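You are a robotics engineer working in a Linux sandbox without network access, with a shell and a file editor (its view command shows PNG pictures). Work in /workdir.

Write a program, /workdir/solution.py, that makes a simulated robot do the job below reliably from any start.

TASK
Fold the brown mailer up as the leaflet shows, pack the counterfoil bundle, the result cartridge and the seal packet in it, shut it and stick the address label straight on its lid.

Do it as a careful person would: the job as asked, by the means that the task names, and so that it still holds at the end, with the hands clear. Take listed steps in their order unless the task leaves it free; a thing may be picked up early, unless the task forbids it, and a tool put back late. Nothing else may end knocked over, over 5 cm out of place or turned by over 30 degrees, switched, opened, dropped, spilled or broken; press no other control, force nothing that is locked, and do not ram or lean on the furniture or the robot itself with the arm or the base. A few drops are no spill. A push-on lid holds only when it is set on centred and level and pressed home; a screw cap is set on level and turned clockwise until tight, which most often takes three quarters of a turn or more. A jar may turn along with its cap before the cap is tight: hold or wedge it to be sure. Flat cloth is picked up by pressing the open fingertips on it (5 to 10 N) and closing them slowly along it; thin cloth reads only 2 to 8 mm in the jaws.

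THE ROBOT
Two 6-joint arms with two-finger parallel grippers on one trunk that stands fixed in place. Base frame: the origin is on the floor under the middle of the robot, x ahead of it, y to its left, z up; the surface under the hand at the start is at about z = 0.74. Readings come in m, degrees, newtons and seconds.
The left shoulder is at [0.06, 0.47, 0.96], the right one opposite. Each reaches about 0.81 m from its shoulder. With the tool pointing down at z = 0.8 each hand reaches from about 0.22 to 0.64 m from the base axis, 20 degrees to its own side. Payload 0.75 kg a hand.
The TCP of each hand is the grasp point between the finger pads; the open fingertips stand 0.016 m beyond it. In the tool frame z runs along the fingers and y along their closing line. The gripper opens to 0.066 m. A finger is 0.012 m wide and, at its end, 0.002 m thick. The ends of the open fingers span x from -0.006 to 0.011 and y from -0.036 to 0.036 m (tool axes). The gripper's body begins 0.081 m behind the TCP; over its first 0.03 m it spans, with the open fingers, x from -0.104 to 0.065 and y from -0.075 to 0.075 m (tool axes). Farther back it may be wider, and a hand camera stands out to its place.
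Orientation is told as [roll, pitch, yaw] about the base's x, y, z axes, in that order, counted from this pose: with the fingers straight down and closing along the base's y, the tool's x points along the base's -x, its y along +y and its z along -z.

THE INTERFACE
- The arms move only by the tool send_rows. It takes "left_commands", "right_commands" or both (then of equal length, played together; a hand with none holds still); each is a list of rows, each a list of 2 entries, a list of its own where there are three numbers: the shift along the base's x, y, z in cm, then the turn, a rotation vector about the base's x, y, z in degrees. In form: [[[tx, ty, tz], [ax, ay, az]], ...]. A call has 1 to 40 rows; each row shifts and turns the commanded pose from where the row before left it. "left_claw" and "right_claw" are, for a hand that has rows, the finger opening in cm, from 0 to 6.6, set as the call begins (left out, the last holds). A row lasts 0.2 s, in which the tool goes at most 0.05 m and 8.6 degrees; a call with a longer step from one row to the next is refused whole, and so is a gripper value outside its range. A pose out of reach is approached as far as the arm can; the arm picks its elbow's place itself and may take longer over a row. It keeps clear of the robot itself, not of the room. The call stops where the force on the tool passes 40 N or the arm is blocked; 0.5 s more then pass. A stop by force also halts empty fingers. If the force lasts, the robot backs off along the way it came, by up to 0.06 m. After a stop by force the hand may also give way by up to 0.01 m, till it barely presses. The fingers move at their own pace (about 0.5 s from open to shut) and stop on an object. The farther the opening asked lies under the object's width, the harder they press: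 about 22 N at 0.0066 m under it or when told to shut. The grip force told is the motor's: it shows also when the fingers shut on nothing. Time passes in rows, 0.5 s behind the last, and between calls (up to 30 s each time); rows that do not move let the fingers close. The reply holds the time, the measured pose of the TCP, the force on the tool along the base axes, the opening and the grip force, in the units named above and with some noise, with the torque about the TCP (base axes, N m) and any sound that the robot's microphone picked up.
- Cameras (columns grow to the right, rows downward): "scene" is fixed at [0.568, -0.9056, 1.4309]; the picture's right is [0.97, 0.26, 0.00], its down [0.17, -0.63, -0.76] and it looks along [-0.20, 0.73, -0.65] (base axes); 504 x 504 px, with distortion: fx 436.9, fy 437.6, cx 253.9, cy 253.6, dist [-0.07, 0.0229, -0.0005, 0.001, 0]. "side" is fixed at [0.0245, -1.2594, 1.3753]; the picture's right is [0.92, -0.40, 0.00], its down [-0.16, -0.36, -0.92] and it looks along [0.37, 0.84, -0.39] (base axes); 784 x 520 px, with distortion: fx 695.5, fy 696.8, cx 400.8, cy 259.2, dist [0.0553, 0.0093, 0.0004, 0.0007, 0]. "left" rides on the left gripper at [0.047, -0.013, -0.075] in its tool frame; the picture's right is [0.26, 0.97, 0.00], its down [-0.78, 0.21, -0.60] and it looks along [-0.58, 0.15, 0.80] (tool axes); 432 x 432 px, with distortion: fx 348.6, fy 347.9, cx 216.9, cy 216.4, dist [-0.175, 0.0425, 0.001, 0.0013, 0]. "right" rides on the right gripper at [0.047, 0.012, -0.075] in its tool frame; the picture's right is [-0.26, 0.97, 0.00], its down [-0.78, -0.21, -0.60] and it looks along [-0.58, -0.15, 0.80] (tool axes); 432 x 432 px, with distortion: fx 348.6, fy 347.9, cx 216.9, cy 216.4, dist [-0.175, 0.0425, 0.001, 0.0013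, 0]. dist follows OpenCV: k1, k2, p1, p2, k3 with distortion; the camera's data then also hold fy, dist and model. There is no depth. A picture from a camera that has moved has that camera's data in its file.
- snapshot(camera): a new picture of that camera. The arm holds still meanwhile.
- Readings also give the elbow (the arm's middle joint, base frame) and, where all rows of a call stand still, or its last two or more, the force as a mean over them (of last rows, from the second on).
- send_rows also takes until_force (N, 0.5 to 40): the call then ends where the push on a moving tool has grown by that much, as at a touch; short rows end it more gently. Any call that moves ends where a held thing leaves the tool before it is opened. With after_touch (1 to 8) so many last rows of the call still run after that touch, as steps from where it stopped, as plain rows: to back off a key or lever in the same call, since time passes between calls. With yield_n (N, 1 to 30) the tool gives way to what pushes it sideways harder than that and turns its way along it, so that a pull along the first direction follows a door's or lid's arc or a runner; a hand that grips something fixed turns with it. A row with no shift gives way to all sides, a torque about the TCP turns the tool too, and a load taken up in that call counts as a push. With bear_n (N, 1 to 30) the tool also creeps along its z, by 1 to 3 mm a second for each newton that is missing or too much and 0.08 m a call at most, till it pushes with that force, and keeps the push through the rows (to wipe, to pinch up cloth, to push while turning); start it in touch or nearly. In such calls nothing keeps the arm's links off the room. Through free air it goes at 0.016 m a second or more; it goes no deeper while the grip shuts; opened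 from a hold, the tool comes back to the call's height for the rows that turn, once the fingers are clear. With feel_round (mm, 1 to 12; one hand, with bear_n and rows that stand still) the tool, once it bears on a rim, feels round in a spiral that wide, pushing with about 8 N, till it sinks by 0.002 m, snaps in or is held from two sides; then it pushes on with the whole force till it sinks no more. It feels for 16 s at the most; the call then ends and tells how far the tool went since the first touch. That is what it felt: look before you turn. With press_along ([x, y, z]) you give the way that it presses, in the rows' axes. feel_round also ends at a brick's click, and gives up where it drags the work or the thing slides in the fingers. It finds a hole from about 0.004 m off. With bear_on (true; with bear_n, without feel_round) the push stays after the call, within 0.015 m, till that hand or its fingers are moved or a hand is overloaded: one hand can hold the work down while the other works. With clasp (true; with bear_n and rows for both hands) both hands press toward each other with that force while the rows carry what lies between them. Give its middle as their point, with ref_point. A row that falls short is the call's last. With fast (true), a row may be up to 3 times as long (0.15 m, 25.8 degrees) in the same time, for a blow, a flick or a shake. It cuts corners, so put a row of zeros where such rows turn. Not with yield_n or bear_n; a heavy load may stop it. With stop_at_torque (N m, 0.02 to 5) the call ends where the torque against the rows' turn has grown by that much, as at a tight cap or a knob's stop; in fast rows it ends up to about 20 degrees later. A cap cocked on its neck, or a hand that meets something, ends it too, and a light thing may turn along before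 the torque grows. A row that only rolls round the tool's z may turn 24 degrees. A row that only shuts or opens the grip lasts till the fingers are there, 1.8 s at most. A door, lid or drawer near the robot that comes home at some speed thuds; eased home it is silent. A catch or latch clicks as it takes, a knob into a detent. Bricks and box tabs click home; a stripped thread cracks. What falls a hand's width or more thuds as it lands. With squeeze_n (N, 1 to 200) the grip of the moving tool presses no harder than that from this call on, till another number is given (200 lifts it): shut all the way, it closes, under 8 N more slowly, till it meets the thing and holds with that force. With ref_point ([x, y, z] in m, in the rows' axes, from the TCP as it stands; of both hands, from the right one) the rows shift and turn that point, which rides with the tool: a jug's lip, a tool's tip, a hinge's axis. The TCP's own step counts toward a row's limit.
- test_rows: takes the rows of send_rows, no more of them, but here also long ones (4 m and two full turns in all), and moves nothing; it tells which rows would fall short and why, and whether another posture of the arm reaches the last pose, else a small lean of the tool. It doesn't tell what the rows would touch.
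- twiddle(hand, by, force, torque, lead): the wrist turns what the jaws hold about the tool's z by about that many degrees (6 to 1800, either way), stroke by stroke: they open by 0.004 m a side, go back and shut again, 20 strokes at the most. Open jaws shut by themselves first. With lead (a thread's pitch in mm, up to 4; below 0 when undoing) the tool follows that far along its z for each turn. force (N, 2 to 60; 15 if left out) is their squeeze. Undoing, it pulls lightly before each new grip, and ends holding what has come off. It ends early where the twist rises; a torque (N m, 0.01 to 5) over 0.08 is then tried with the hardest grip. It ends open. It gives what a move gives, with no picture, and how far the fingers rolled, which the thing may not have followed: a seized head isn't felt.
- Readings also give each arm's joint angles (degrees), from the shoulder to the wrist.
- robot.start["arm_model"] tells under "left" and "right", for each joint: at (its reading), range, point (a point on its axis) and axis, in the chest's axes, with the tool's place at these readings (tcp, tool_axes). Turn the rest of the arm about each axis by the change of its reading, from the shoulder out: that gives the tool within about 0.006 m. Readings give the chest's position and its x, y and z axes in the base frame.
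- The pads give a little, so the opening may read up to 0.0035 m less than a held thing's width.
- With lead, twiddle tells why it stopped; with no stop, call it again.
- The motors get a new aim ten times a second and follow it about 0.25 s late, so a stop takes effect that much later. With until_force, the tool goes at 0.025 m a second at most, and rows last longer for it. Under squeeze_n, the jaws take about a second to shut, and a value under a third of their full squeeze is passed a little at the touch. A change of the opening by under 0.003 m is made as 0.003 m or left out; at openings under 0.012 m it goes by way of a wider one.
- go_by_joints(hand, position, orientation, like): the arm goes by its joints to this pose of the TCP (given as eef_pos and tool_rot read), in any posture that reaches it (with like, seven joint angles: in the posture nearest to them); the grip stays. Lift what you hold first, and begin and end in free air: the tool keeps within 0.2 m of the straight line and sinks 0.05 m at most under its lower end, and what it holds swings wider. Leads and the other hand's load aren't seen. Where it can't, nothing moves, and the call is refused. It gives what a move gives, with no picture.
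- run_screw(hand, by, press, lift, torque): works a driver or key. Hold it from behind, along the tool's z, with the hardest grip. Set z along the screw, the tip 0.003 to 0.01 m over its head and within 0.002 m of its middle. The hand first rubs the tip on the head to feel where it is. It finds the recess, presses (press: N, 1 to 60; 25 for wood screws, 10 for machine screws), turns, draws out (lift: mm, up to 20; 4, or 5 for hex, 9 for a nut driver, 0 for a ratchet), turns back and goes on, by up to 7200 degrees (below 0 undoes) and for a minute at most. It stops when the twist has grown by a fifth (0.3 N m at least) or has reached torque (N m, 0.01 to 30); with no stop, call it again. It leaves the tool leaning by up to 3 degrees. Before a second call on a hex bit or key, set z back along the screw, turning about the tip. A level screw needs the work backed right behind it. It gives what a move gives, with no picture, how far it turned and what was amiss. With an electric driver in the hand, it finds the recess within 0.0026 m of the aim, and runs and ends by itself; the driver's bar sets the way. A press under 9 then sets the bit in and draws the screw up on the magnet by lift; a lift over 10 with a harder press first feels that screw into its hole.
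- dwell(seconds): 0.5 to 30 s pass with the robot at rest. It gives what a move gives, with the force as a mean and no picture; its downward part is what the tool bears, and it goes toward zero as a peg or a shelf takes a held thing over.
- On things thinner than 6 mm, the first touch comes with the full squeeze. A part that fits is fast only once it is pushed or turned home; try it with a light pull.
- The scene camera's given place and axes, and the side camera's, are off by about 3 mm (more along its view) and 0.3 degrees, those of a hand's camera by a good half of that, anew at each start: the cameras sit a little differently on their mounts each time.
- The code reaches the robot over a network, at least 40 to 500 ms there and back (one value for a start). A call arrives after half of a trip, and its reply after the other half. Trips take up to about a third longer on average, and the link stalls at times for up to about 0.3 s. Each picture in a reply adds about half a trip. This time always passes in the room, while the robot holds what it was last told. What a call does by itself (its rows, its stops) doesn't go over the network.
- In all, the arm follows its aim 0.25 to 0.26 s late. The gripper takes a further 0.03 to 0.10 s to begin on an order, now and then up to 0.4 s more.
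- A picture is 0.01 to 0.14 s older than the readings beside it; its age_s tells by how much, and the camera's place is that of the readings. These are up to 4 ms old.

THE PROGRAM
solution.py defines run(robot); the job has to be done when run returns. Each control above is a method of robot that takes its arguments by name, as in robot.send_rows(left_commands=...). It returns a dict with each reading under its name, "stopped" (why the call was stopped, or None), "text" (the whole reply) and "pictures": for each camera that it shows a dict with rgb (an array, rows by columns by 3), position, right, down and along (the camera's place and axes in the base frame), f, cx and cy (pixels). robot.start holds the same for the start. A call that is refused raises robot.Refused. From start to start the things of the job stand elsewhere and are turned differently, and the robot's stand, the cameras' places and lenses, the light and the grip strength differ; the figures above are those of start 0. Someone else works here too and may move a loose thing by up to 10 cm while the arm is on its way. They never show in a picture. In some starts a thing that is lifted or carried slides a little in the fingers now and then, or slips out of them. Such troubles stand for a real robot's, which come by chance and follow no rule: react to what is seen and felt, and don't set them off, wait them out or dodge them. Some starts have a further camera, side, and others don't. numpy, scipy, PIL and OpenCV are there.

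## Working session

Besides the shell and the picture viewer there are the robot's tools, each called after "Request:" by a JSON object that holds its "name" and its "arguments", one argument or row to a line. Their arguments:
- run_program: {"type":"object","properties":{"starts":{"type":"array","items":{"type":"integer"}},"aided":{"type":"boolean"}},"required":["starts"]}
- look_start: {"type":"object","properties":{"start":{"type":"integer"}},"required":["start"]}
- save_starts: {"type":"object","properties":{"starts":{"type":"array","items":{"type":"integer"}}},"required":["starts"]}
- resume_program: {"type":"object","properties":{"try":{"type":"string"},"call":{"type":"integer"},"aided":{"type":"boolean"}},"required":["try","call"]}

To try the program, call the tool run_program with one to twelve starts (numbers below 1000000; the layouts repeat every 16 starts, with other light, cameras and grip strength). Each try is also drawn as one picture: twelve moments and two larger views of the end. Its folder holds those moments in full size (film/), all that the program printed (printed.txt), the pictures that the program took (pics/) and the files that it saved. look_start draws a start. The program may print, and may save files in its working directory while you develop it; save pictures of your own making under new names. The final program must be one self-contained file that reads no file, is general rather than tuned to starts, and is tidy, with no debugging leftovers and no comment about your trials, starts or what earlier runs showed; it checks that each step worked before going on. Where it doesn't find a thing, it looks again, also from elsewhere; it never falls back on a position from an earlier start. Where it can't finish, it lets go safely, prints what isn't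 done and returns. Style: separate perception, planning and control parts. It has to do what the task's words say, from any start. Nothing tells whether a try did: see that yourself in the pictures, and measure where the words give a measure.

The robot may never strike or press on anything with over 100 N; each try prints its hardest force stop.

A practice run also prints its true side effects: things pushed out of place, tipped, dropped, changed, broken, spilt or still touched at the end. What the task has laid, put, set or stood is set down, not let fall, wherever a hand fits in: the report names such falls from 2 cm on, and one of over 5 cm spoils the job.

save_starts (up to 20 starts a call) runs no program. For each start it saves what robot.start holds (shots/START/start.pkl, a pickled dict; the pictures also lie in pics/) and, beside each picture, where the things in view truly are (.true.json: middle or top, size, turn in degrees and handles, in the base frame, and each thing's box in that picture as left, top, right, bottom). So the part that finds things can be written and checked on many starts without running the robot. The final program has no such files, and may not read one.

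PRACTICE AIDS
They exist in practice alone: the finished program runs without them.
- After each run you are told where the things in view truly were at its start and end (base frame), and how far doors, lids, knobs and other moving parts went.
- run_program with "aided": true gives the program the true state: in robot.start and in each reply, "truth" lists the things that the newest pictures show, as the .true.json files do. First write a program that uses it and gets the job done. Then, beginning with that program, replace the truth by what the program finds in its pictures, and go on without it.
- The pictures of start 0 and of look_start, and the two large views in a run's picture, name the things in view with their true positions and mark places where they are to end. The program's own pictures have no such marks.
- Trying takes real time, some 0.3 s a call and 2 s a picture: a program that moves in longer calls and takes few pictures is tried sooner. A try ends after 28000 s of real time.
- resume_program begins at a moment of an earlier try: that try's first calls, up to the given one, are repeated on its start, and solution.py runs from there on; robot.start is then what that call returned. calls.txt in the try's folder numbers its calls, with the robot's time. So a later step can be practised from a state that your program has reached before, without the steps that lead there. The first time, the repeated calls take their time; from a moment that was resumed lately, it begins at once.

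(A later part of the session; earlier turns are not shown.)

```bash
cd /workdir && cat src/0_head.py src/1_model.py src/4_plan.py src/5_control.py
```

```text
"""Fold the brown mailer, pack the three things, shut it and stick the address label on its lid.

Lengths are in mm, angles in degrees and forces in N. Places are given in the bench frame: x to
the robot's right, y ahead of it, z up from the bench top. The mailer's own frame has its origin
under the middle of its base, x toward its right side and y toward its lid.
"""
from collections import namedtuple

import cv2
import numpy as np
from scipy.ndimage import gaussian_filter1d, map_coordinates, maximum_filter
from scipy.spatial.transform import Rotation


class Failure(Exception):
    """A step could not be done."""


# --------------------------------------------------------------------------------------------
# Geometry
# --------------------------------------------------------------------------------------------

X, Y, Z = np.eye(3)
ZERO = np.zeros(3)


def vec(*parts):
    return np.array(parts, float)


def norm(v):
    return np.linalg.norm(v, axis=-1)


def unit(v):
    v = np.asarray(v, float)
    return v / np.maximum(norm(v), 1e-12)[..., None]


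def cos_sin(angle):
    return vec(np.cos(np.radians(angle)), np.sin(np.radians(angle)))


def angle_of(x, y):
    return np.degrees(np.arctan2(y, x))


def wrapped(angle, period=360):
    return (angle + period / 2) % period - period / 2


def turn(vector):
    """Rotation matrix of a rotation vector."""
    return cv2.Rodrigues(np.radians(np.asarray(vector, float)))[0]


def turn_vector(matrix):
    return np.degrees(Rotation.from_matrix(matrix).as_rotvec())


class Pose:
    """A frame: its origin p and its axes, the columns of R."""

    def __init__(self, p, R=np.eye(3)):
        self.p, self.R = np.asarray(p, float), R

    @classmethod
    def flat(cls, x, y, yaw, z=0):
        return cls((x, y, z), turn(yaw * Z))

    @property
    def yaw(self):
        return angle_of(*self.R[:2, 0])

    def __mul__(self, inner):
        return Pose(self.p + self.R @ inner.p, self.R @ inner.R)

    def inverse(self):
        return Pose(-self.p @ self.R, self.R.T)

    def outer(self, points):
        return np.asarray(points, float) @ self.R.T + self.p

    def inner(self, points):
        return (np.asarray(points, float) - self.p) @ self.R

    def nudged(self, change):
        """This frame shifted along and turned about its own axes."""
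        return self * Pose(change[:3], turn(change[3:]))

    def change_to(self, other):
        between = self.inverse() * other
        return np.r_[between.p, turn_vector(between.R)]


def at_height(points, z):
    points = np.asarray(points, float)
    return np.concatenate([points, np.full(points.shape[:-1] + (1,), float(z))], -1)


def mirrored(half):
    return half + [(-x, y) for x, y in half[::-1]]


def along_edges(corners, spacing, closed=True):
    """Points spread along a polyline, and the line's direction at each."""
    corners = np.asarray(corners, float)
    ends = np.roll(corners, -1, 0) if closed else corners[1:]
    points, ways = [], []
    for a, b in zip(corners, ends):
        count = int(norm(b - a) / spacing)
        if count >= 2:
            points += [a + (b - a) * (k + .5) / count for k in range(count)]
            ways += [unit(b - a)] * count
    return np.array(points), np.array(ways)


def robust_fit(misfit, start, tolerance, rounds=2):
    """Gauss-Newton steps in which misfits beyond a tolerance count less. Gives the best values,
    their misfits and the Jacobian."""
    values = np.array(start, float)
    for _ in range(rounds):
        off = misfit(values)
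        slopes = np.array([misfit(values + d) - off for d in 1e-3 * np.eye(len(values))]).T / 1e-3
        step = np.zeros(len(values))
        for power in (.5, .5, .5, .5, .5, .5, .75, .75, 1, 1, 1, 1):
            weighted = slopes.T / (1 + ((off + slopes @ step) / tolerance)**2)**power
            step = -np.linalg.solve(weighted @ slopes + 1e-9 * np.eye(len(values)), weighted @ off)
        values = values + step
    return values, misfit(values), slopes


# --------------------------------------------------------------------------------------------
# Models: the arms and the mailer
# --------------------------------------------------------------------------------------------

SIDE = {'left': -1, 'right': 1}
OTHER = {'left': 'right', 'right': 'left'}
ROBOT = Pose.flat(0, 0, 90, -740)           # the robot's base frame
UPPER_ARM, UPPER_CRANK = np.hypot(59.55, 300), angle_of(300, 59.55)
FOREARM, WRIST_TO_TCP = 300, 199.7
TIPS = Pose((4, 0, 16))                     # midway between the fingertips, seen from the TCP
FULL_OPENING = 66


def shoulder(hand):
    return vec(470 * SIDE[hand], 60, 220)


def arm_chain(hand, q):
    """The TCP's pose for six joint angles, with a point on each joint's axis and that axis."""
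    s = SIDE[hand]
    links = ((ZERO, s * Z, q[0] + 90 * s), (ZERO, Y, q[1]), (vec(59.55, 0, 300), Y, q[2] - 90),
             (FOREARM * X, s * X, q[3]), (ZERO, Y, q[4]), (ZERO, s * X, q[5]))
    frame, points, axes = Pose(shoulder(hand)), [], []
    for offset, axis, angle in links:
        frame = frame * Pose(offset, turn(axis * angle))
        points.append(frame.p)
        axes.append(frame.R @ axis)
    return frame * Pose(WRIST_TO_TCP * X, turn(90 * Y)), np.array(points), np.array(axes)


def tcp_pose(hand, q):
    return arm_chain(hand, q)[0]


def joint_angles(hand, tcp):
    """The elbow-up joint angles that put the TCP at a pose, or None where it is too far."""
    s = SIDE[hand]
    wrist = tcp.outer(-WRIST_TO_TCP * Z) - shoulder(hand)
    far = norm(wrist)
    if far > UPPER_ARM + FOREARM:
        return None
    waist = angle_of(*wrist[:2])
    rise = np.degrees(np.arccos((UPPER_ARM**2 + far**2 - FOREARM**2) / (2 * UPPER_ARM * far)))
    bend = np.degrees(np.arccos((UPPER_ARM**2 + FOREARM**2 - far**2) / (2 * UPPER_ARM * FOREARM)))
    lift = angle_of(wrist[2], norm(wrist[:2])) - rise - UPPER_CRANK
    elbow = 180 - bend + UPPER_CRANK
    M = (turn(waist * Z) @ turn((lift + elbow - 90) * Y)).T @ tcp.R @ turn(-90 * Y)
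    return vec(s * (waist - 90), lift, elbow, s * angle_of(-M[2, 0], M[1, 0]),
               np.degrees(np.arccos(np.clip(M[0, 0], -1, 1))), s * angle_of(M[0, 2], M[0, 1]))


CARD = 3
BLANK = mirrored([
    (55, 277), (64, 274.5), (70.5, 268), (73, 259), (73, 217), (77, 216), (78, 209.5), (133, 190),
    (133, 162), (126, 150), (117, 139), (105, 129.5), (92, 123), (80, 120), (85, 114), (106, 114),
    (133, 98), (133, 58), (129, 54), (133, 51.5), (155, 51.5), (156, 48), (223.5, 46),
    (223.5, -46), (156, -48), (155, -51.5), (133, -51.5), (129, -54), (133, -58), (133, -98),
    (106, -114), (85, -114), (85, -116.5), (11, -116.5), (8, -109), (3, -106)])
Panel = namedtuple('Panel', 'parent hinge out outline')  # as it lies in the flat blank


def list_panels():
    def across(parent, y, half):
        return Panel(parent, y * Y, np.sign(y) * Y, mirrored(half))

    panels = {
        'base': across(None, 0, [(88, 51.5), (88, -51.5)]),
        'front wall': across('base', -51.5, [(85, -51.5), (85, -116.5), (11, -116.5), (6, -107)]),
        'back wall': across('base', 51.5, [(85, 116.5), (85, 51.5)]),
        'lid': across('back wall', 116.5, [(77, 216.3), (77, 116.5)]),
        'tuck flap': across('lid', 216.3, BLANK[:4] + [(73, 216.3)])}
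    for side, s in SIDE.items():
        for name, parent, outline in (
                ('front ear', 'front wall',
                 [(85, -54), (129, -54), (133, -58), (133, -98), (106, -114), (85, -114)]),
                ('back ear', 'back wall',
                 [(85, 114), (106, 114), (133, 98), (133, 58), (129, 54), (85, 54)]),
                ('lid wing', 'lid', [(77, 209.8), *BLANK[7:13], (77, 119.5)]),
                ('outer wall', 'base', [(88, 51.5), (153, 51.5), (153, -51.5), (88, -51.5)]),
                ('wall top', f'{side} outer wall', [(153, 48), (160, 48), (160, -48), (153, -48)]),
                ('inner wall', f'{side} wall top', [(160, 48), (223.5, 46), (223.5, -46), (160, -48)])):
            panels[f'{side} {name}'] = Panel(parent, s * outline[0][0] * X, s * X,
                                             [(s * x, y) for x, y in outline[::s]])
    return panels


PANELS = list_panels()


def panel_poses(angles):
    """For each panel, the pose that takes it from the flat blank to where these folds put it."""
    poses = {None: Pose(CARD / 2 * Z)}
    for name, (parent, hinge, out, _) in PANELS.items():
        fold = turn(vec(out[1], -out[0], 0) * angles.get(name, 0))
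        poses[name] = poses[parent] * Pose(hinge - fold @ hinge, fold)
    return poses


# --------------------------------------------------------------------------------------------
# Planning: hand orientations and fingertip paths
# --------------------------------------------------------------------------------------------

FINGERS_DOWN = np.array([[0, -1, 0], [-1, 0, 0], [0, 0, -1.]])


class Aim(Pose):
    """Where the fingertips are to be, and the force with which they push there."""

    def __init__(self, p, R, push=ZERO):
        super().__init__(p, R)
        self.push = np.asarray(push, float)

    def within(self, frame):
        return Aim(frame.outer(self.p), frame.R @ self.R, frame.R @ self.push)

    def shifted(self, shift, push=ZERO):
        return Aim(self.p + shift, self.R, push)


def hand_axes(hand, tilt=0, lean=0, spin=0):
    """Fingers down and closing along x, the camera on the near side. Then the camera is spun
    outward and round, and the hand's body tilted to its own side and leaned ahead."""
    s = SIDE[hand]
    return turn(-lean * X) @ turn(s * tilt * Y) @ turn(s * spin * Z) @ FINGERS_DOWN


def finger_at(point, axes, side, opening, push=ZERO):
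    """The aim that puts one fingertip, the one toward side, at a point."""
    across = axes[:, 1] * np.sign(axes[:, 1] @ side)
    return Aim(point - across * opening / 2, axes, push)


def looking_at(hand, point, axes, distance):
    """The aim from which the hand's camera has a point in the middle of its picture."""
    s = SIDE[hand]
    return Aim(point - axes @ (distance * unit((-.58, -.15 * s, .8)) + (43, 12 * s, -91)), axes)


def side_wall_point(outer, knee, along=63.5):
    """Place (x, z) on the outside of the right inner wall, for the outer wall's angle and the
    sum of the two folds between the walls."""
    return (vec(88, 1.5) + 65 * cos_sin(outer) + 7 * cos_sin(outer + knee / 2)
            + along * cos_sin(outer + knee) + 1.5 * cos_sin(outer + knee - 90))


def ear_point(hand, wall, out, up):
    """A point on an upright ear of the back wall: so far out from that wall, and so far up it."""
    c, n = cos_sin(wall)
    return vec(85 * SIDE[hand], 51.5 + up * c - out * n, 1.5 + up * n + out * c)


# --------------------------------------------------------------------------------------------
# Control: moving the fingertips along paths, with pushes
# --------------------------------------------------------------------------------------------

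JOINT_STIFFNESS = np.radians(vec(150, 275, 227, 60, 116, 60)) * 1000    # N mm a degree
TOOL_DOWN = np.diag([-1., 1, -1])
ROW_LIMITS = vec(4.9, 8.5)                  # cm and degrees
PUSH_PER_ROW = 4


class Stopped(Failure):
    """The robot ended a move early."""


def sag_and_friction(q):
    """By how much the joints give under the arm's weight, and by how much they trail."""
    reach = (UPPER_ARM * cos_sin(q[1] + UPPER_CRANK)[1] + FOREARM * cos_sin(q[1] + q[2])[1]) / 1000
    return vec(0, 2.65 * reach, .2, 0, .1, 0), vec(.15, .13 + 1.6 * reach, .39, .27, .2, .15)


def swing(a, b):
    """The shortest turn that takes the fingers' direction from one pose to another."""
    axis = np.cross(a.R[:, 2], b.R[:, 2])
    return unit(axis) * angle_of(a.R[:, 2] @ b.R[:, 2], norm(axis))


class Arm:
    """One arm's readings, its aim, and the command that makes its soft joints meet that aim."""

    def __init__(self, hand, calibration, reply):
        self.hand, self.calibration = hand, calibration
        self.read(reply)
        self.forget_aim()

    def read(self, reply):
        def reading(name):
            return np.array(reply[f'{self.hand}_{name}'], float)

        axes = Rotation.from_euler('xyz', reading('tool_rot'), degrees=True).as_matrix() @ TOOL_DOWN
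        q = joint_angles(self.hand, ROBOT * Pose(1000 * reading('eef_pos'), axes))
        self.q = np.delete(reading('joint angles'), 2) if q is None else q
        self.force = ROBOT.R @ reading('contact_force')
        self.opening = 1000 * reading('grip_width')

    @property
    def tips(self):
        return self.calibration.tcp(self.hand, self.q) * TIPS

    def forget_aim(self):
        self.command = ROBOT.inverse() * tcp_pose(self.hand, self.q - sag_and_friction(self.q)[0])
        self.aim_q, self.push, self.moving = self.q, ZERO, np.zeros(6)

    @property
    def aim(self):
        tips = self.calibration.tcp(self.hand, self.aim_q) * TIPS
        return Aim(tips.p, tips.R, self.push)

    def posture(self, tips):
        """The joint readings with the fingertips at a pose, or None where they can't be."""
        q = joint_angles(self.hand,
                         self.calibration.feet[self.hand].inverse() * tips * TIPS.inverse())
        if q is not None:
            q = q - self.calibration.joints[self.hand]
            if q[2] > 22 and 6 < q[4] < 122 and max(abs(q[3]), abs(q[5])) < 173:
                return q
        return None

    def reach(self, tips):
        q = self.posture(tips)
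        if q is None:
            raise Failure(f'the {self.hand} hand cannot reach {tips.p.round()}')
        return q

    def way_to(self, goal):
        """The shift, swing and roll from the aim to a goal; the roll suits the last joint."""
        start = self.aim
        tilt = swing(start, goal)
        roll = turn_vector((turn(tilt) @ start.R).T @ goal.R)[2]
        by_joint = SIDE[self.hand] * (self.reach(goal)[5] - self.aim_q[5])
        return goal.p - start.p, tilt, by_joint + wrapped(roll - by_joint)

    def rows_needed(self, goal, step, twist):
        shift, tilt, roll = self.way_to(goal)
        return int(np.ceil(max(1, norm(shift) / step, np.hypot(norm(tilt), roll) / twist,
                               norm(goal.push - self.push) / PUSH_PER_ROW) - 1e-3))

    def rows_to(self, goal, count):
        start = self.aim
        shift, tilt, roll = self.way_to(goal)
        return [self.row(Aim(start.p + t * shift, turn(t * tilt) @ start.R @ turn(t * roll * Z),
                             start.push + t * (goal.push - start.push)))
                for t in np.arange(1, count + 1) / count]

    def row(self, aim):
        q = self.reach(aim)
        self.moving = np.clip(self.moving + (q - self.aim_q) / .1, -1, 1)
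        self.aim_q, self.push = q, aim.push
        tcp, points, axes = arm_chain(self.hand, q)
        strain = np.cross(axes, tcp.outer(TIPS.p) - points) @ aim.push / JOINT_STIFFNESS
        sag, friction = sag_and_friction(q)
        wanted = ROBOT.inverse() * tcp_pose(self.hand, q - sag + friction * self.moving + strain)
        shift = np.round((wanted.p - self.command.p) / 10, 2)
        twist = np.round(turn_vector(wanted.R @ self.command.R.T), 1)
        self.command = Pose(self.command.p + 10 * shift, turn(twist) @ self.command.R)
        return shift, twist


class Rig:
    """Both arms and the cameras."""

    def __init__(self, robot):
        self.robot, self.calibration, self.clicked = robot, Calibration(), False
        self.arms = {hand: Arm(hand, self.calibration, robot.start) for hand in SIDE}

    def read(self, reply):
        self.clicked |= 'click' in reply['text']
        for arm in self.arms.values():
            arm.read(reply)

    def anchor(self, hand):
        """Gives a free arm a known command where it stands."""
        arm = self.arms[hand]
        arm.forget_aim()
        position = np.round(arm.command.p / 1000, 4)
        angles = Rotation.from_matrix(arm.command.R @ TOOL_DOWN).as_euler('xyz', True).round(1)
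        self.read(self.robot.go_by_joints(hand=hand, position=position.tolist(),
                                          orientation=angles.tolist()))
        axes = Rotation.from_euler('xyz', angles, degrees=True).as_matrix() @ TOOL_DOWN
        arm.command = Pose(1000 * position, axes)

    def plan_rows(self, paths, step, twist):
        before = {hand: vars(self.arms[hand]).copy() for hand in paths}
        rows = {hand: [] for hand in paths}
        try:
            for k in range(max(map(len, paths.values()))):
                goals = {hand: path[min(k, len(path) - 1)] for hand, path in paths.items()}
                count = max(self.arms[hand].rows_needed(goal, step, twist)
                            for hand, goal in goals.items())
                for hand, goal in goals.items():
                    rows[hand] += self.arms[hand].rows_to(goal, count)
        except Failure:
            for hand in paths:
                vars(self.arms[hand]).update(before[hand])
            raise
        pieces = 1 + np.max([norm(part) // ROW_LIMITS for part in rows.values()], (0, 2))
        return {hand: np.repeat(part / pieces[:, None, None], pieces.astype(int), 0).tolist()
                for hand, part in rows.items()}

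    def move(self, paths, opening=None, step=30, twist=7, rest=0, **options):
        """Takes hands through their aims together, at most step and twist to a row."""
        paths = {hand: path if isinstance(path, list) else [path] for hand, path in paths.items()}
        rows = {hand: part + [[[0, 0, 0], [0, 0, 0]]] * rest
                for hand, part in self.plan_rows(paths, step, twist).items()}
        if opening is not None:
            options.update({f'{hand}_claw': float(opening) / 10 for hand in paths})
        for first in range(0, max(map(len, rows.values())), 40):
            commands = {f'{hand}_commands': part[first:first + 40] for hand, part in rows.items()}
            reply = self.robot.send_rows(**commands, **options)
            self.read(reply)
            if reply['stopped'] or 'out of reach' in reply['text']:
                for arm in self.arms.values():
                    arm.forget_aim()
                raise Stopped(reply['stopped'] or 'a move fell short')

    def grip(self, hands, opening, **options):
        self.move({hand: self.arms[hand].aim for hand in hands}, opening, **options)

    def wait(self, seconds):
        self.read(self.robot.dwell(seconds=seconds))

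    def view(self, camera):
        picture = self.robot.snapshot(camera=camera)['pictures'][camera]
        view = View(camera, picture, self.arms[camera].q if camera in SIDE else None)
        view.pose = self.calibration.camera_pose(view)
        view.bench_warmth = self.calibration.bench_warmth.get(camera, 0)
        return view
```

```bash
cd /workdir && cat src/6_job.py
```

```text
# --------------------------------------------------------------------------------------------
# The job
# --------------------------------------------------------------------------------------------

WORK_PLACE = Pose.flat(0, 395, 0)
SURVEY_LOOKS = (((0, 12, 0), 330, 20, 400), ((10, 10, 0), 90, 30, 400))
CALIBRATION_LOOKS = (((0, 0, 0), 120, 60, 270), ((40, 8, 0), 80, 0, 280),
                     ((15, 28, 0), 110, 0, 250), ((-10, 0, 90), 90, -20, 250),
                     ((10, -15, 180), 120, 60, 260))


class Worker:
    """Moves and looks, in the mailer's frame."""

    def __init__(self, robot):
        self.rig = Rig(robot)
        self.place = WORK_PLACE

    def move(self, paths, opening=None, **options):
        self.rig.move({hand: [aim.within(self.place) for aim in np.ravel(path)]
                       for hand, path in paths.items()}, opening, **options)

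    def go(self, hand, path, opening=None, **options):
        self.move({hand: path}, opening, **options)

    def both(self, path_of, opening=None, **options):
        self.move({hand: path_of(hand) for hand in SIDE}, opening, **options)

    def aim(self, hand):
        return self.rig.arms[hand].aim.within(self.place.inverse())

    def tips(self, hand):
        return self.place.inner(self.rig.arms[hand].tips.p)

    def lag(self, hand):
        """How far the fingertips are from their aim."""
        return self.tips(hand) - self.aim(hand).p

    def finger(self, hand, side):
        """Where one fingertip is, the one toward side."""
        across = self.aim(hand).R[:, 1]
        return self.tips(hand) + across * np.sign(across @ side) * self.rig.arms[hand].opening / 2

    def above(self, hand, height=125):
        aim = self.aim(hand)
        return aim.shifted(max(0, height - aim.p[2]) * Z)

    def rise(self):
        self.both(lambda hand: [self.aim(hand).shifted(2 * Z), self.above(hand)])

    def way_off(self, hand, shift=110 * Z):
        return [self.aim(hand).shifted(part) for part in (2 * Z, 12 * Z, shift)]

    def look_round(self, looks):
        views = []
        for angles, x, y, distance in looks:
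            self.both(lambda hand: looking_at(hand, vec(SIDE[hand] * x, y, 0),
                                              hand_axes(hand, *angles), distance),
                      FULL_OPENING, rest=1)
            views += [self.rig.view(hand) for hand in SIDE]
        return views


class Folder(Worker):
    """Folds the flat blank into an open box."""

    def slide_to(self, goal):
        """Slides the blank over the bench under the fingertips of both hands."""
        for _ in range(6):
            self.rise()
            self.locate()
            start, twist = self.place, np.clip(wrapped(goal.yaw - self.place.yaw), -50, 50)
            if norm(goal.p - start.p) < 7 and abs(twist) < 2.5:
                return

            def press(hand, part, height, force=0):
                frame = Pose(start.p + part * (goal.p - start.p), turn((part - .5) * twist * Z))
                return Aim((95 * SIDE[hand], 10, height), hand_axes(hand, 15), -force * Z).within(frame)

            def pull(hand, part):
                aim, way = press(hand, part, 4), press(hand, 1, 4).p - press(hand, 0, 4).p
                return aim.shifted(5 * way / max(norm(way), 10), -5 * Z)

            self.rig.move({hand: [press(hand, 0, 125), press(hand, 0, 14)] for hand in SIDE}, 12)
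            self.rig.move({hand: press(hand, 0, 4, 5) for hand in SIDE}, step=4)
            self.rig.move({hand: [pull(hand, part) for part in (.25, .5, .75, 1)] for hand in SIDE},
                          step=8, twist=4)
        raise Failure('the blank does not slide to the work place')

    def hold_base(self, hand, x, y, opening=50, tilt=15):
        """Pins the base to the bench with one hand, the other standing by."""
        other = OTHER[hand]
        self.rise()
        self.go(other, Aim((190 * SIDE[other], 0, 135), hand_axes(other, 10, 0, 45)))
        self.locate()
        spot = Aim((x * SIDE[hand], y, 5), hand_axes(hand, tilt, 0, 90))
        self.go(hand, [spot.shifted(115 * Z), spot.shifted(7 * Z)], opening)
        self.go(hand, spot.shifted(ZERO, -13 * Z), step=3)

    def lift_edge(self, hand, panel, hinge, out, axes, length, tries):
        """Raises the free edge of a flat flap by pushing on it, so that a gap stays under it."""
        def at(x, z, push=ZERO):
            return finger_at(hinge + x * out + z * Z, axes, out, FULL_OPENING, push)

        self.go(hand, at(length + 8, 100), FULL_OPENING)
        for force, angle in tries:
            holder = self.aim(OTHER[hand])
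            braced = holder.shifted(ZERO, holder.push + (force - 12) * (out - .5 * Z))
            self.go(hand, at(length + 8, 12))
            self.go(hand, at(length + 5, -2, -3 * Z), step=4)
            floor = self.lag(hand)[2] - 2
            self.move({hand: at(length - 2, floor, -force * out - 3 * Z), OTHER[hand]: braced},
                      step=3)
            floor, slack = floor + self.lag(hand)[2], self.lag(hand) @ out - 2
            path = []
            for a in (0, 1.5, 3, *np.linspace(5, angle, 12)):
                c, n = cos_sin(a)
                push = -force * (c * out + n * Z) + min(a / 10, 1.5) * (c * Z - n * out)
                path.append(at(length * c + slack, floor + length * n, push))
            self.go(hand, path, step=5)
            self.move({hand: at(length + 10, floor + length * cos_sin(angle)[1] + 8),
                       OTHER[hand]: holder})
            self.locate()
            if panel_poses(self.angles)[panel].outer(hinge + length * out)[2] > 5.5:
                return
        raise Failure(f'the {panel} does not lift')

    def raise_front(self):
        """Bends the front wall far over and keeps it so, till its crease has set upright."""
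        hinge = vec(-45, -51.5, 0)

        def at(x, z, push=ZERO, part=0):
            axes = hand_axes('left', 12 * part, -17 - 20 * part, 90)
            return finger_at(hinge - x * Y + z * Z, axes, -Y, 36, push)

        def under(a, force):
            c, n = cos_sin(a)
            x, z = 65 * cos_sin(a) + 1.5 * cos_sin(a - 90) - 8 * cos_sin(max(a, 65))
            return at(x, max(0, z + 1.5), 3 * (c * Y - n * Z) + force * (c * Z + n * Y),
                      np.interp(a, (40, 130), (0, 1)))

        def wall():
            _, y, z = self.finger('left', -Y) - hinge
            return angle_of(-y, z - 1.5) + 1.5

        self.hold_base('right', 0, 58, 60)
        self.lift_edge('left', 'front wall', hinge, -Y, hand_axes('left', 0, -16, 90), 65,
                       ((22, 28), (23, 34), (24, 34), (25, 34)))
        self.go('left', [at(76, 20), at(74, 1)], 36)
        self.go('left', [under(a, a / 11) for a in (7, 14, 21, 28, *range(35, 136, 10))], step=6)
        for force in (15, 16, 17, 18, 19, 20, 21):
            if wall() < 146:
                self.go('left', under(wall(), force), rest=2)
        log('wall', wall())
        self.rig.wait(30)
        self.go('left', [under(a, max(0, a - 90) / 4) for a in range(135, 60, -10)], step=10)
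        self.go('left', self.above('left'))

    def fold_front_ear(self, hand):
        """Sweeps an ear of the upright front wall round and squeezes it onto the wall."""
        s = SIDE[hand]

        def near(x, y, opening):
            return finger_at(vec(s * (85 + x), y - 51.5, 16), hand_axes(hand, 10, -10, 90), -Y, opening)

        def far(x, y, opening=FULL_OPENING):
            return finger_at(vec(s * (85 + x), y - 51.5, 28), hand_axes(hand, 16, 0, 90), Y, opening)

        self.locate()
        self.go(hand, [near(44, -38, 60).shifted(90 * Z), near(44, -38, 60)], 60)
        self.go(hand, [near(44, 0, 60), near(40, 18, 60)], step=8)
        self.go(hand, [near(30, 32, 20), near(15, 40, 20)], 20, step=8)
        self.go(hand, [near(64, 30, 20), far(62, 5, 20)], step=15)
        self.go(hand, far(42, 5), FULL_OPENING)
        self.go(hand, [far(35, 16), far(22, 25), far(7, 30), far(-5, 34)], step=8)
        self.go(hand, far(-16, 29, 36), 36, step=8)
        self.go(hand, far(-24, 19, 23), 23, step=8)
        self.go(hand, far(-28, 7, 9), 0, rest=3)
        self.go(hand, far(-28, 20, 30), 30)
        self.go(hand, self.above(hand), step=15)

    def bend_ear(self, hand, hinge):
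        """Gets a finger under a lifted ear and bends it right over, so that it stays upright."""
        out, axes = SIDE[hand] * X, hand_axes(hand, 25)

        def at(x, z, push=ZERO):
            return finger_at(hinge + x * out + z * Z, axes, out, FULL_OPENING, push)

        def under(a, force=0):
            depth = np.interp(a, (10, 90), (7, 12))
            x, z = 48 * cos_sin(a) + 1.5 * cos_sin(a - 90) - depth * cos_sin(max(a, 65))
            return at(x, max(0, z + 1.5), -force * max(cos_sin(a)[0], 0) * out)

        self.go(hand, [at(58, 12), at(56, -1, -Z)]
                + [under(a, 3) for a in (7, 18, 28, 40, 55, 70, 85)], step=6)
        self.go(hand, [under(a) for a in np.linspace(97, 176, 8)], step=12)
        self.go(hand, [under(a) for a in np.linspace(161, 65, 6)], step=20)
        self.go(hand, self.way_off(hand, 10 * out + 50 * Z))

    def fold_back_ear(self, hand):
        hinge = vec(85 * SIDE[hand], 74, 0)
        self.locate()
        self.lift_edge(hand, f'{hand} back ear', hinge, SIDE[hand] * X, hand_axes(hand, 16), 48,
                       ((12, 33), (14, 33), (16, 33)))
        self.bend_ear(hand, hinge)

    def loosen_side(self, hand):
        """Bends a side's walls up a little, so that a finger fits under them later."""
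        out, axes = SIDE[hand] * X, hand_axes(hand, 25)

        def at(x, z, push=ZERO):
            return finger_at(x * out + (0, 10, max(z, -1)), axes, out, FULL_OPENING, push)

        def under(a, push=ZERO):
            return at(*side_wall_point(a, .8 * a) - 9 * cos_sin(max(65, 1.8 * a)), push)

        self.locate()
        self.lift_edge(hand, f'{hand} inner wall', 138.5 * out + 10 * Y, out, hand_axes(hand, 16), 85,
                       ((12, 38), (14, 38), (16, 38)))
        self.go(hand, [at(233, 12), at(230, -1)]
                + [under(a, -2 * out) for a in (2, *np.linspace(5, 55, 8))], step=8)
        self.go(hand, [under(45), under(35), at(235, 70), at(235, 130)])

    def raise_back(self):
        """Turns the back wall up by its pinched ears. The left hand ends holding it upright."""
        def low(hand, wall, lean, force=0):
            return Aim(ear_point(hand, wall, 40, 12), hand_axes(hand, 0, lean, 180), -force * Z)

        def high(wall, lean, force=0):
            return Aim(ear_point('left', wall, 30, 44), hand_axes('left', 0, lean, 180), -force * Z)

        self.rise()
        self.both(lambda hand: [Aim((140 * SIDE[hand], 20, 140), hand_axes(hand, 0, 0, spin))
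                                for spin in (90, 180)], FULL_OPENING)
        self.locate()
        self.both(lambda hand: [low(hand, 0, 10).shifted(70 * Z), low(hand, 0, 10)], 26)
        self.rig.grip(SIDE, 0)
        self.both(lambda hand: [low(hand, wall, 10 - .97 * wall, 2 + wall / 7)
                                for wall in range(5, 46, 5)], step=3, twist=3)
        self.move({'left': low('left', 45, -33), 'right': low('right', 45, -33, 13)})
        self.rig.grip(['left'], 16)
        self.go('left', high(45, 10), step=10)
        self.rig.grip(['left'], 0)
        for wall, lean in ((53, -24), (61, -13), (70, -4)):
            self.move({'left': high(wall, 55 - wall, wall / 3 - 12), 'right': low('right', wall, lean, 13)},
                      step=3, twist=3)
        self.move({'left': high(70, -15, 16), 'right': low('right', 70, -4)})
        self.rig.grip(['right'], 16)
        self.go('right', self.way_off('right', vec(0, -5, 70)) + [Aim((170, -20, 130), hand_axes('right', 10, -3, 170))])
        self.go('left', [high(79, -21, 16), high(88, -26, 16)], step=3, twist=3)

    def turned_to_reach(self, hand, aim_for):
        """The aim with the camera as far round toward the lid as the wrist allows."""
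        for spin in range(180, 130, -2):
            q = self.rig.arms[hand].posture(aim_for(spin).within(self.place))
            if q is not None and -167 < q[5] < 100:
                break
        return aim_for(spin)

    def roll_side(self, hand):
        """Pushes an outer wall up, rolls the inner wall over the ears and seats its tab."""
        s, y = SIDE[hand], -10

        def inner_finger(x, z, tilt, opening):
            return self.turned_to_reach(hand, lambda spin: finger_at(
                vec(s * x, y, z), hand_axes(hand, tilt, -3, spin), -s * X, opening))

        def poke(wall):
            knee = max(15, .3 * wall)
            x, z = side_wall_point(wall, knee) - 13 * cos_sin(max(84, wall + knee))
            return inner_finger(x + 2.5, z, 30, 16)

        def astride(x, z, force=0):
            return Aim((s * x, y, z), hand_axes(hand, 0, -3, 180), -force * Z)

        self.locate()
        self.go(hand, [inner_finger(235, 130, 30, 16), inner_finger(235, 50, 30, 16), poke(20)], 16)
        self.go(hand, [poke(wall) for wall in (30, 40, 50, 60, 70, 80, 88)], step=12)
        for knee, along, tilt, slack in ((55, 50, 30, 4), (70, 50, 30, 3), (90, 48, 30, 2), (105, 46, 26, 1),
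                                         (120, 44, 21, 0), (135, 42, 16, 0), (147, 40, 11, 0), (158, 40, 7, 0)):
            x, z = side_wall_point(90, knee, along)
            opening = min(FULL_OPENING, (89.5 + slack - x) / cos_sin(tilt)[0])
            self.go(hand, inner_finger(x, z, tilt, opening), opening, step=6)
        self.go(hand, astride(76, 22), 29, step=5)
        self.go(hand, astride(73, 9), 35, step=5)
        self.go(hand, astride(78, 9), 0, rest=3)
        self.go(hand, astride(84.5, 11), rest=3)
        for force in (8, 16, 24, 30):
            self.go(hand, astride(84.5, 11, force), rest=2)
        self.rig.grip([hand], 11)
        self.go(hand, astride(84.5, 11))
        self.rig.grip([hand], 20)
        self.go(hand, astride(84.5, 90), 40)
        self.locate()
        self.go(hand, astride(83.5, 76), 0)
        for force in (3, 8):
            self.go(hand, astride(83.5, 68, force), step=3, rest=2)
        self.go(hand, self.way_off(hand, vec(0, -10, 40)))

    def hold_wall(self, hand, y, z=48):
        """Grips a finished side wall from above and bears down on it."""
        spot = Aim((84.5 * SIDE[hand], y, z), hand_axes(hand, 0, -27, 180))
        self.go(hand, [self.above(hand), spot.shifted(vec(0, -15, 45)), spot], 28)
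        self.rig.grip([hand], 0)
        self.go(hand, spot.shifted(ZERO, -10 * Z))

    def let_go(self, hand):
        self.go(hand, self.aim(hand).shifted(ZERO))
        self.rig.grip([hand], 26)
        self.go(hand, [self.aim(hand).shifted(vec(0, -10, 60)),
                       Aim((170 * SIDE[hand], -30, 130), hand_axes(hand, 10, -3, 170))])
```

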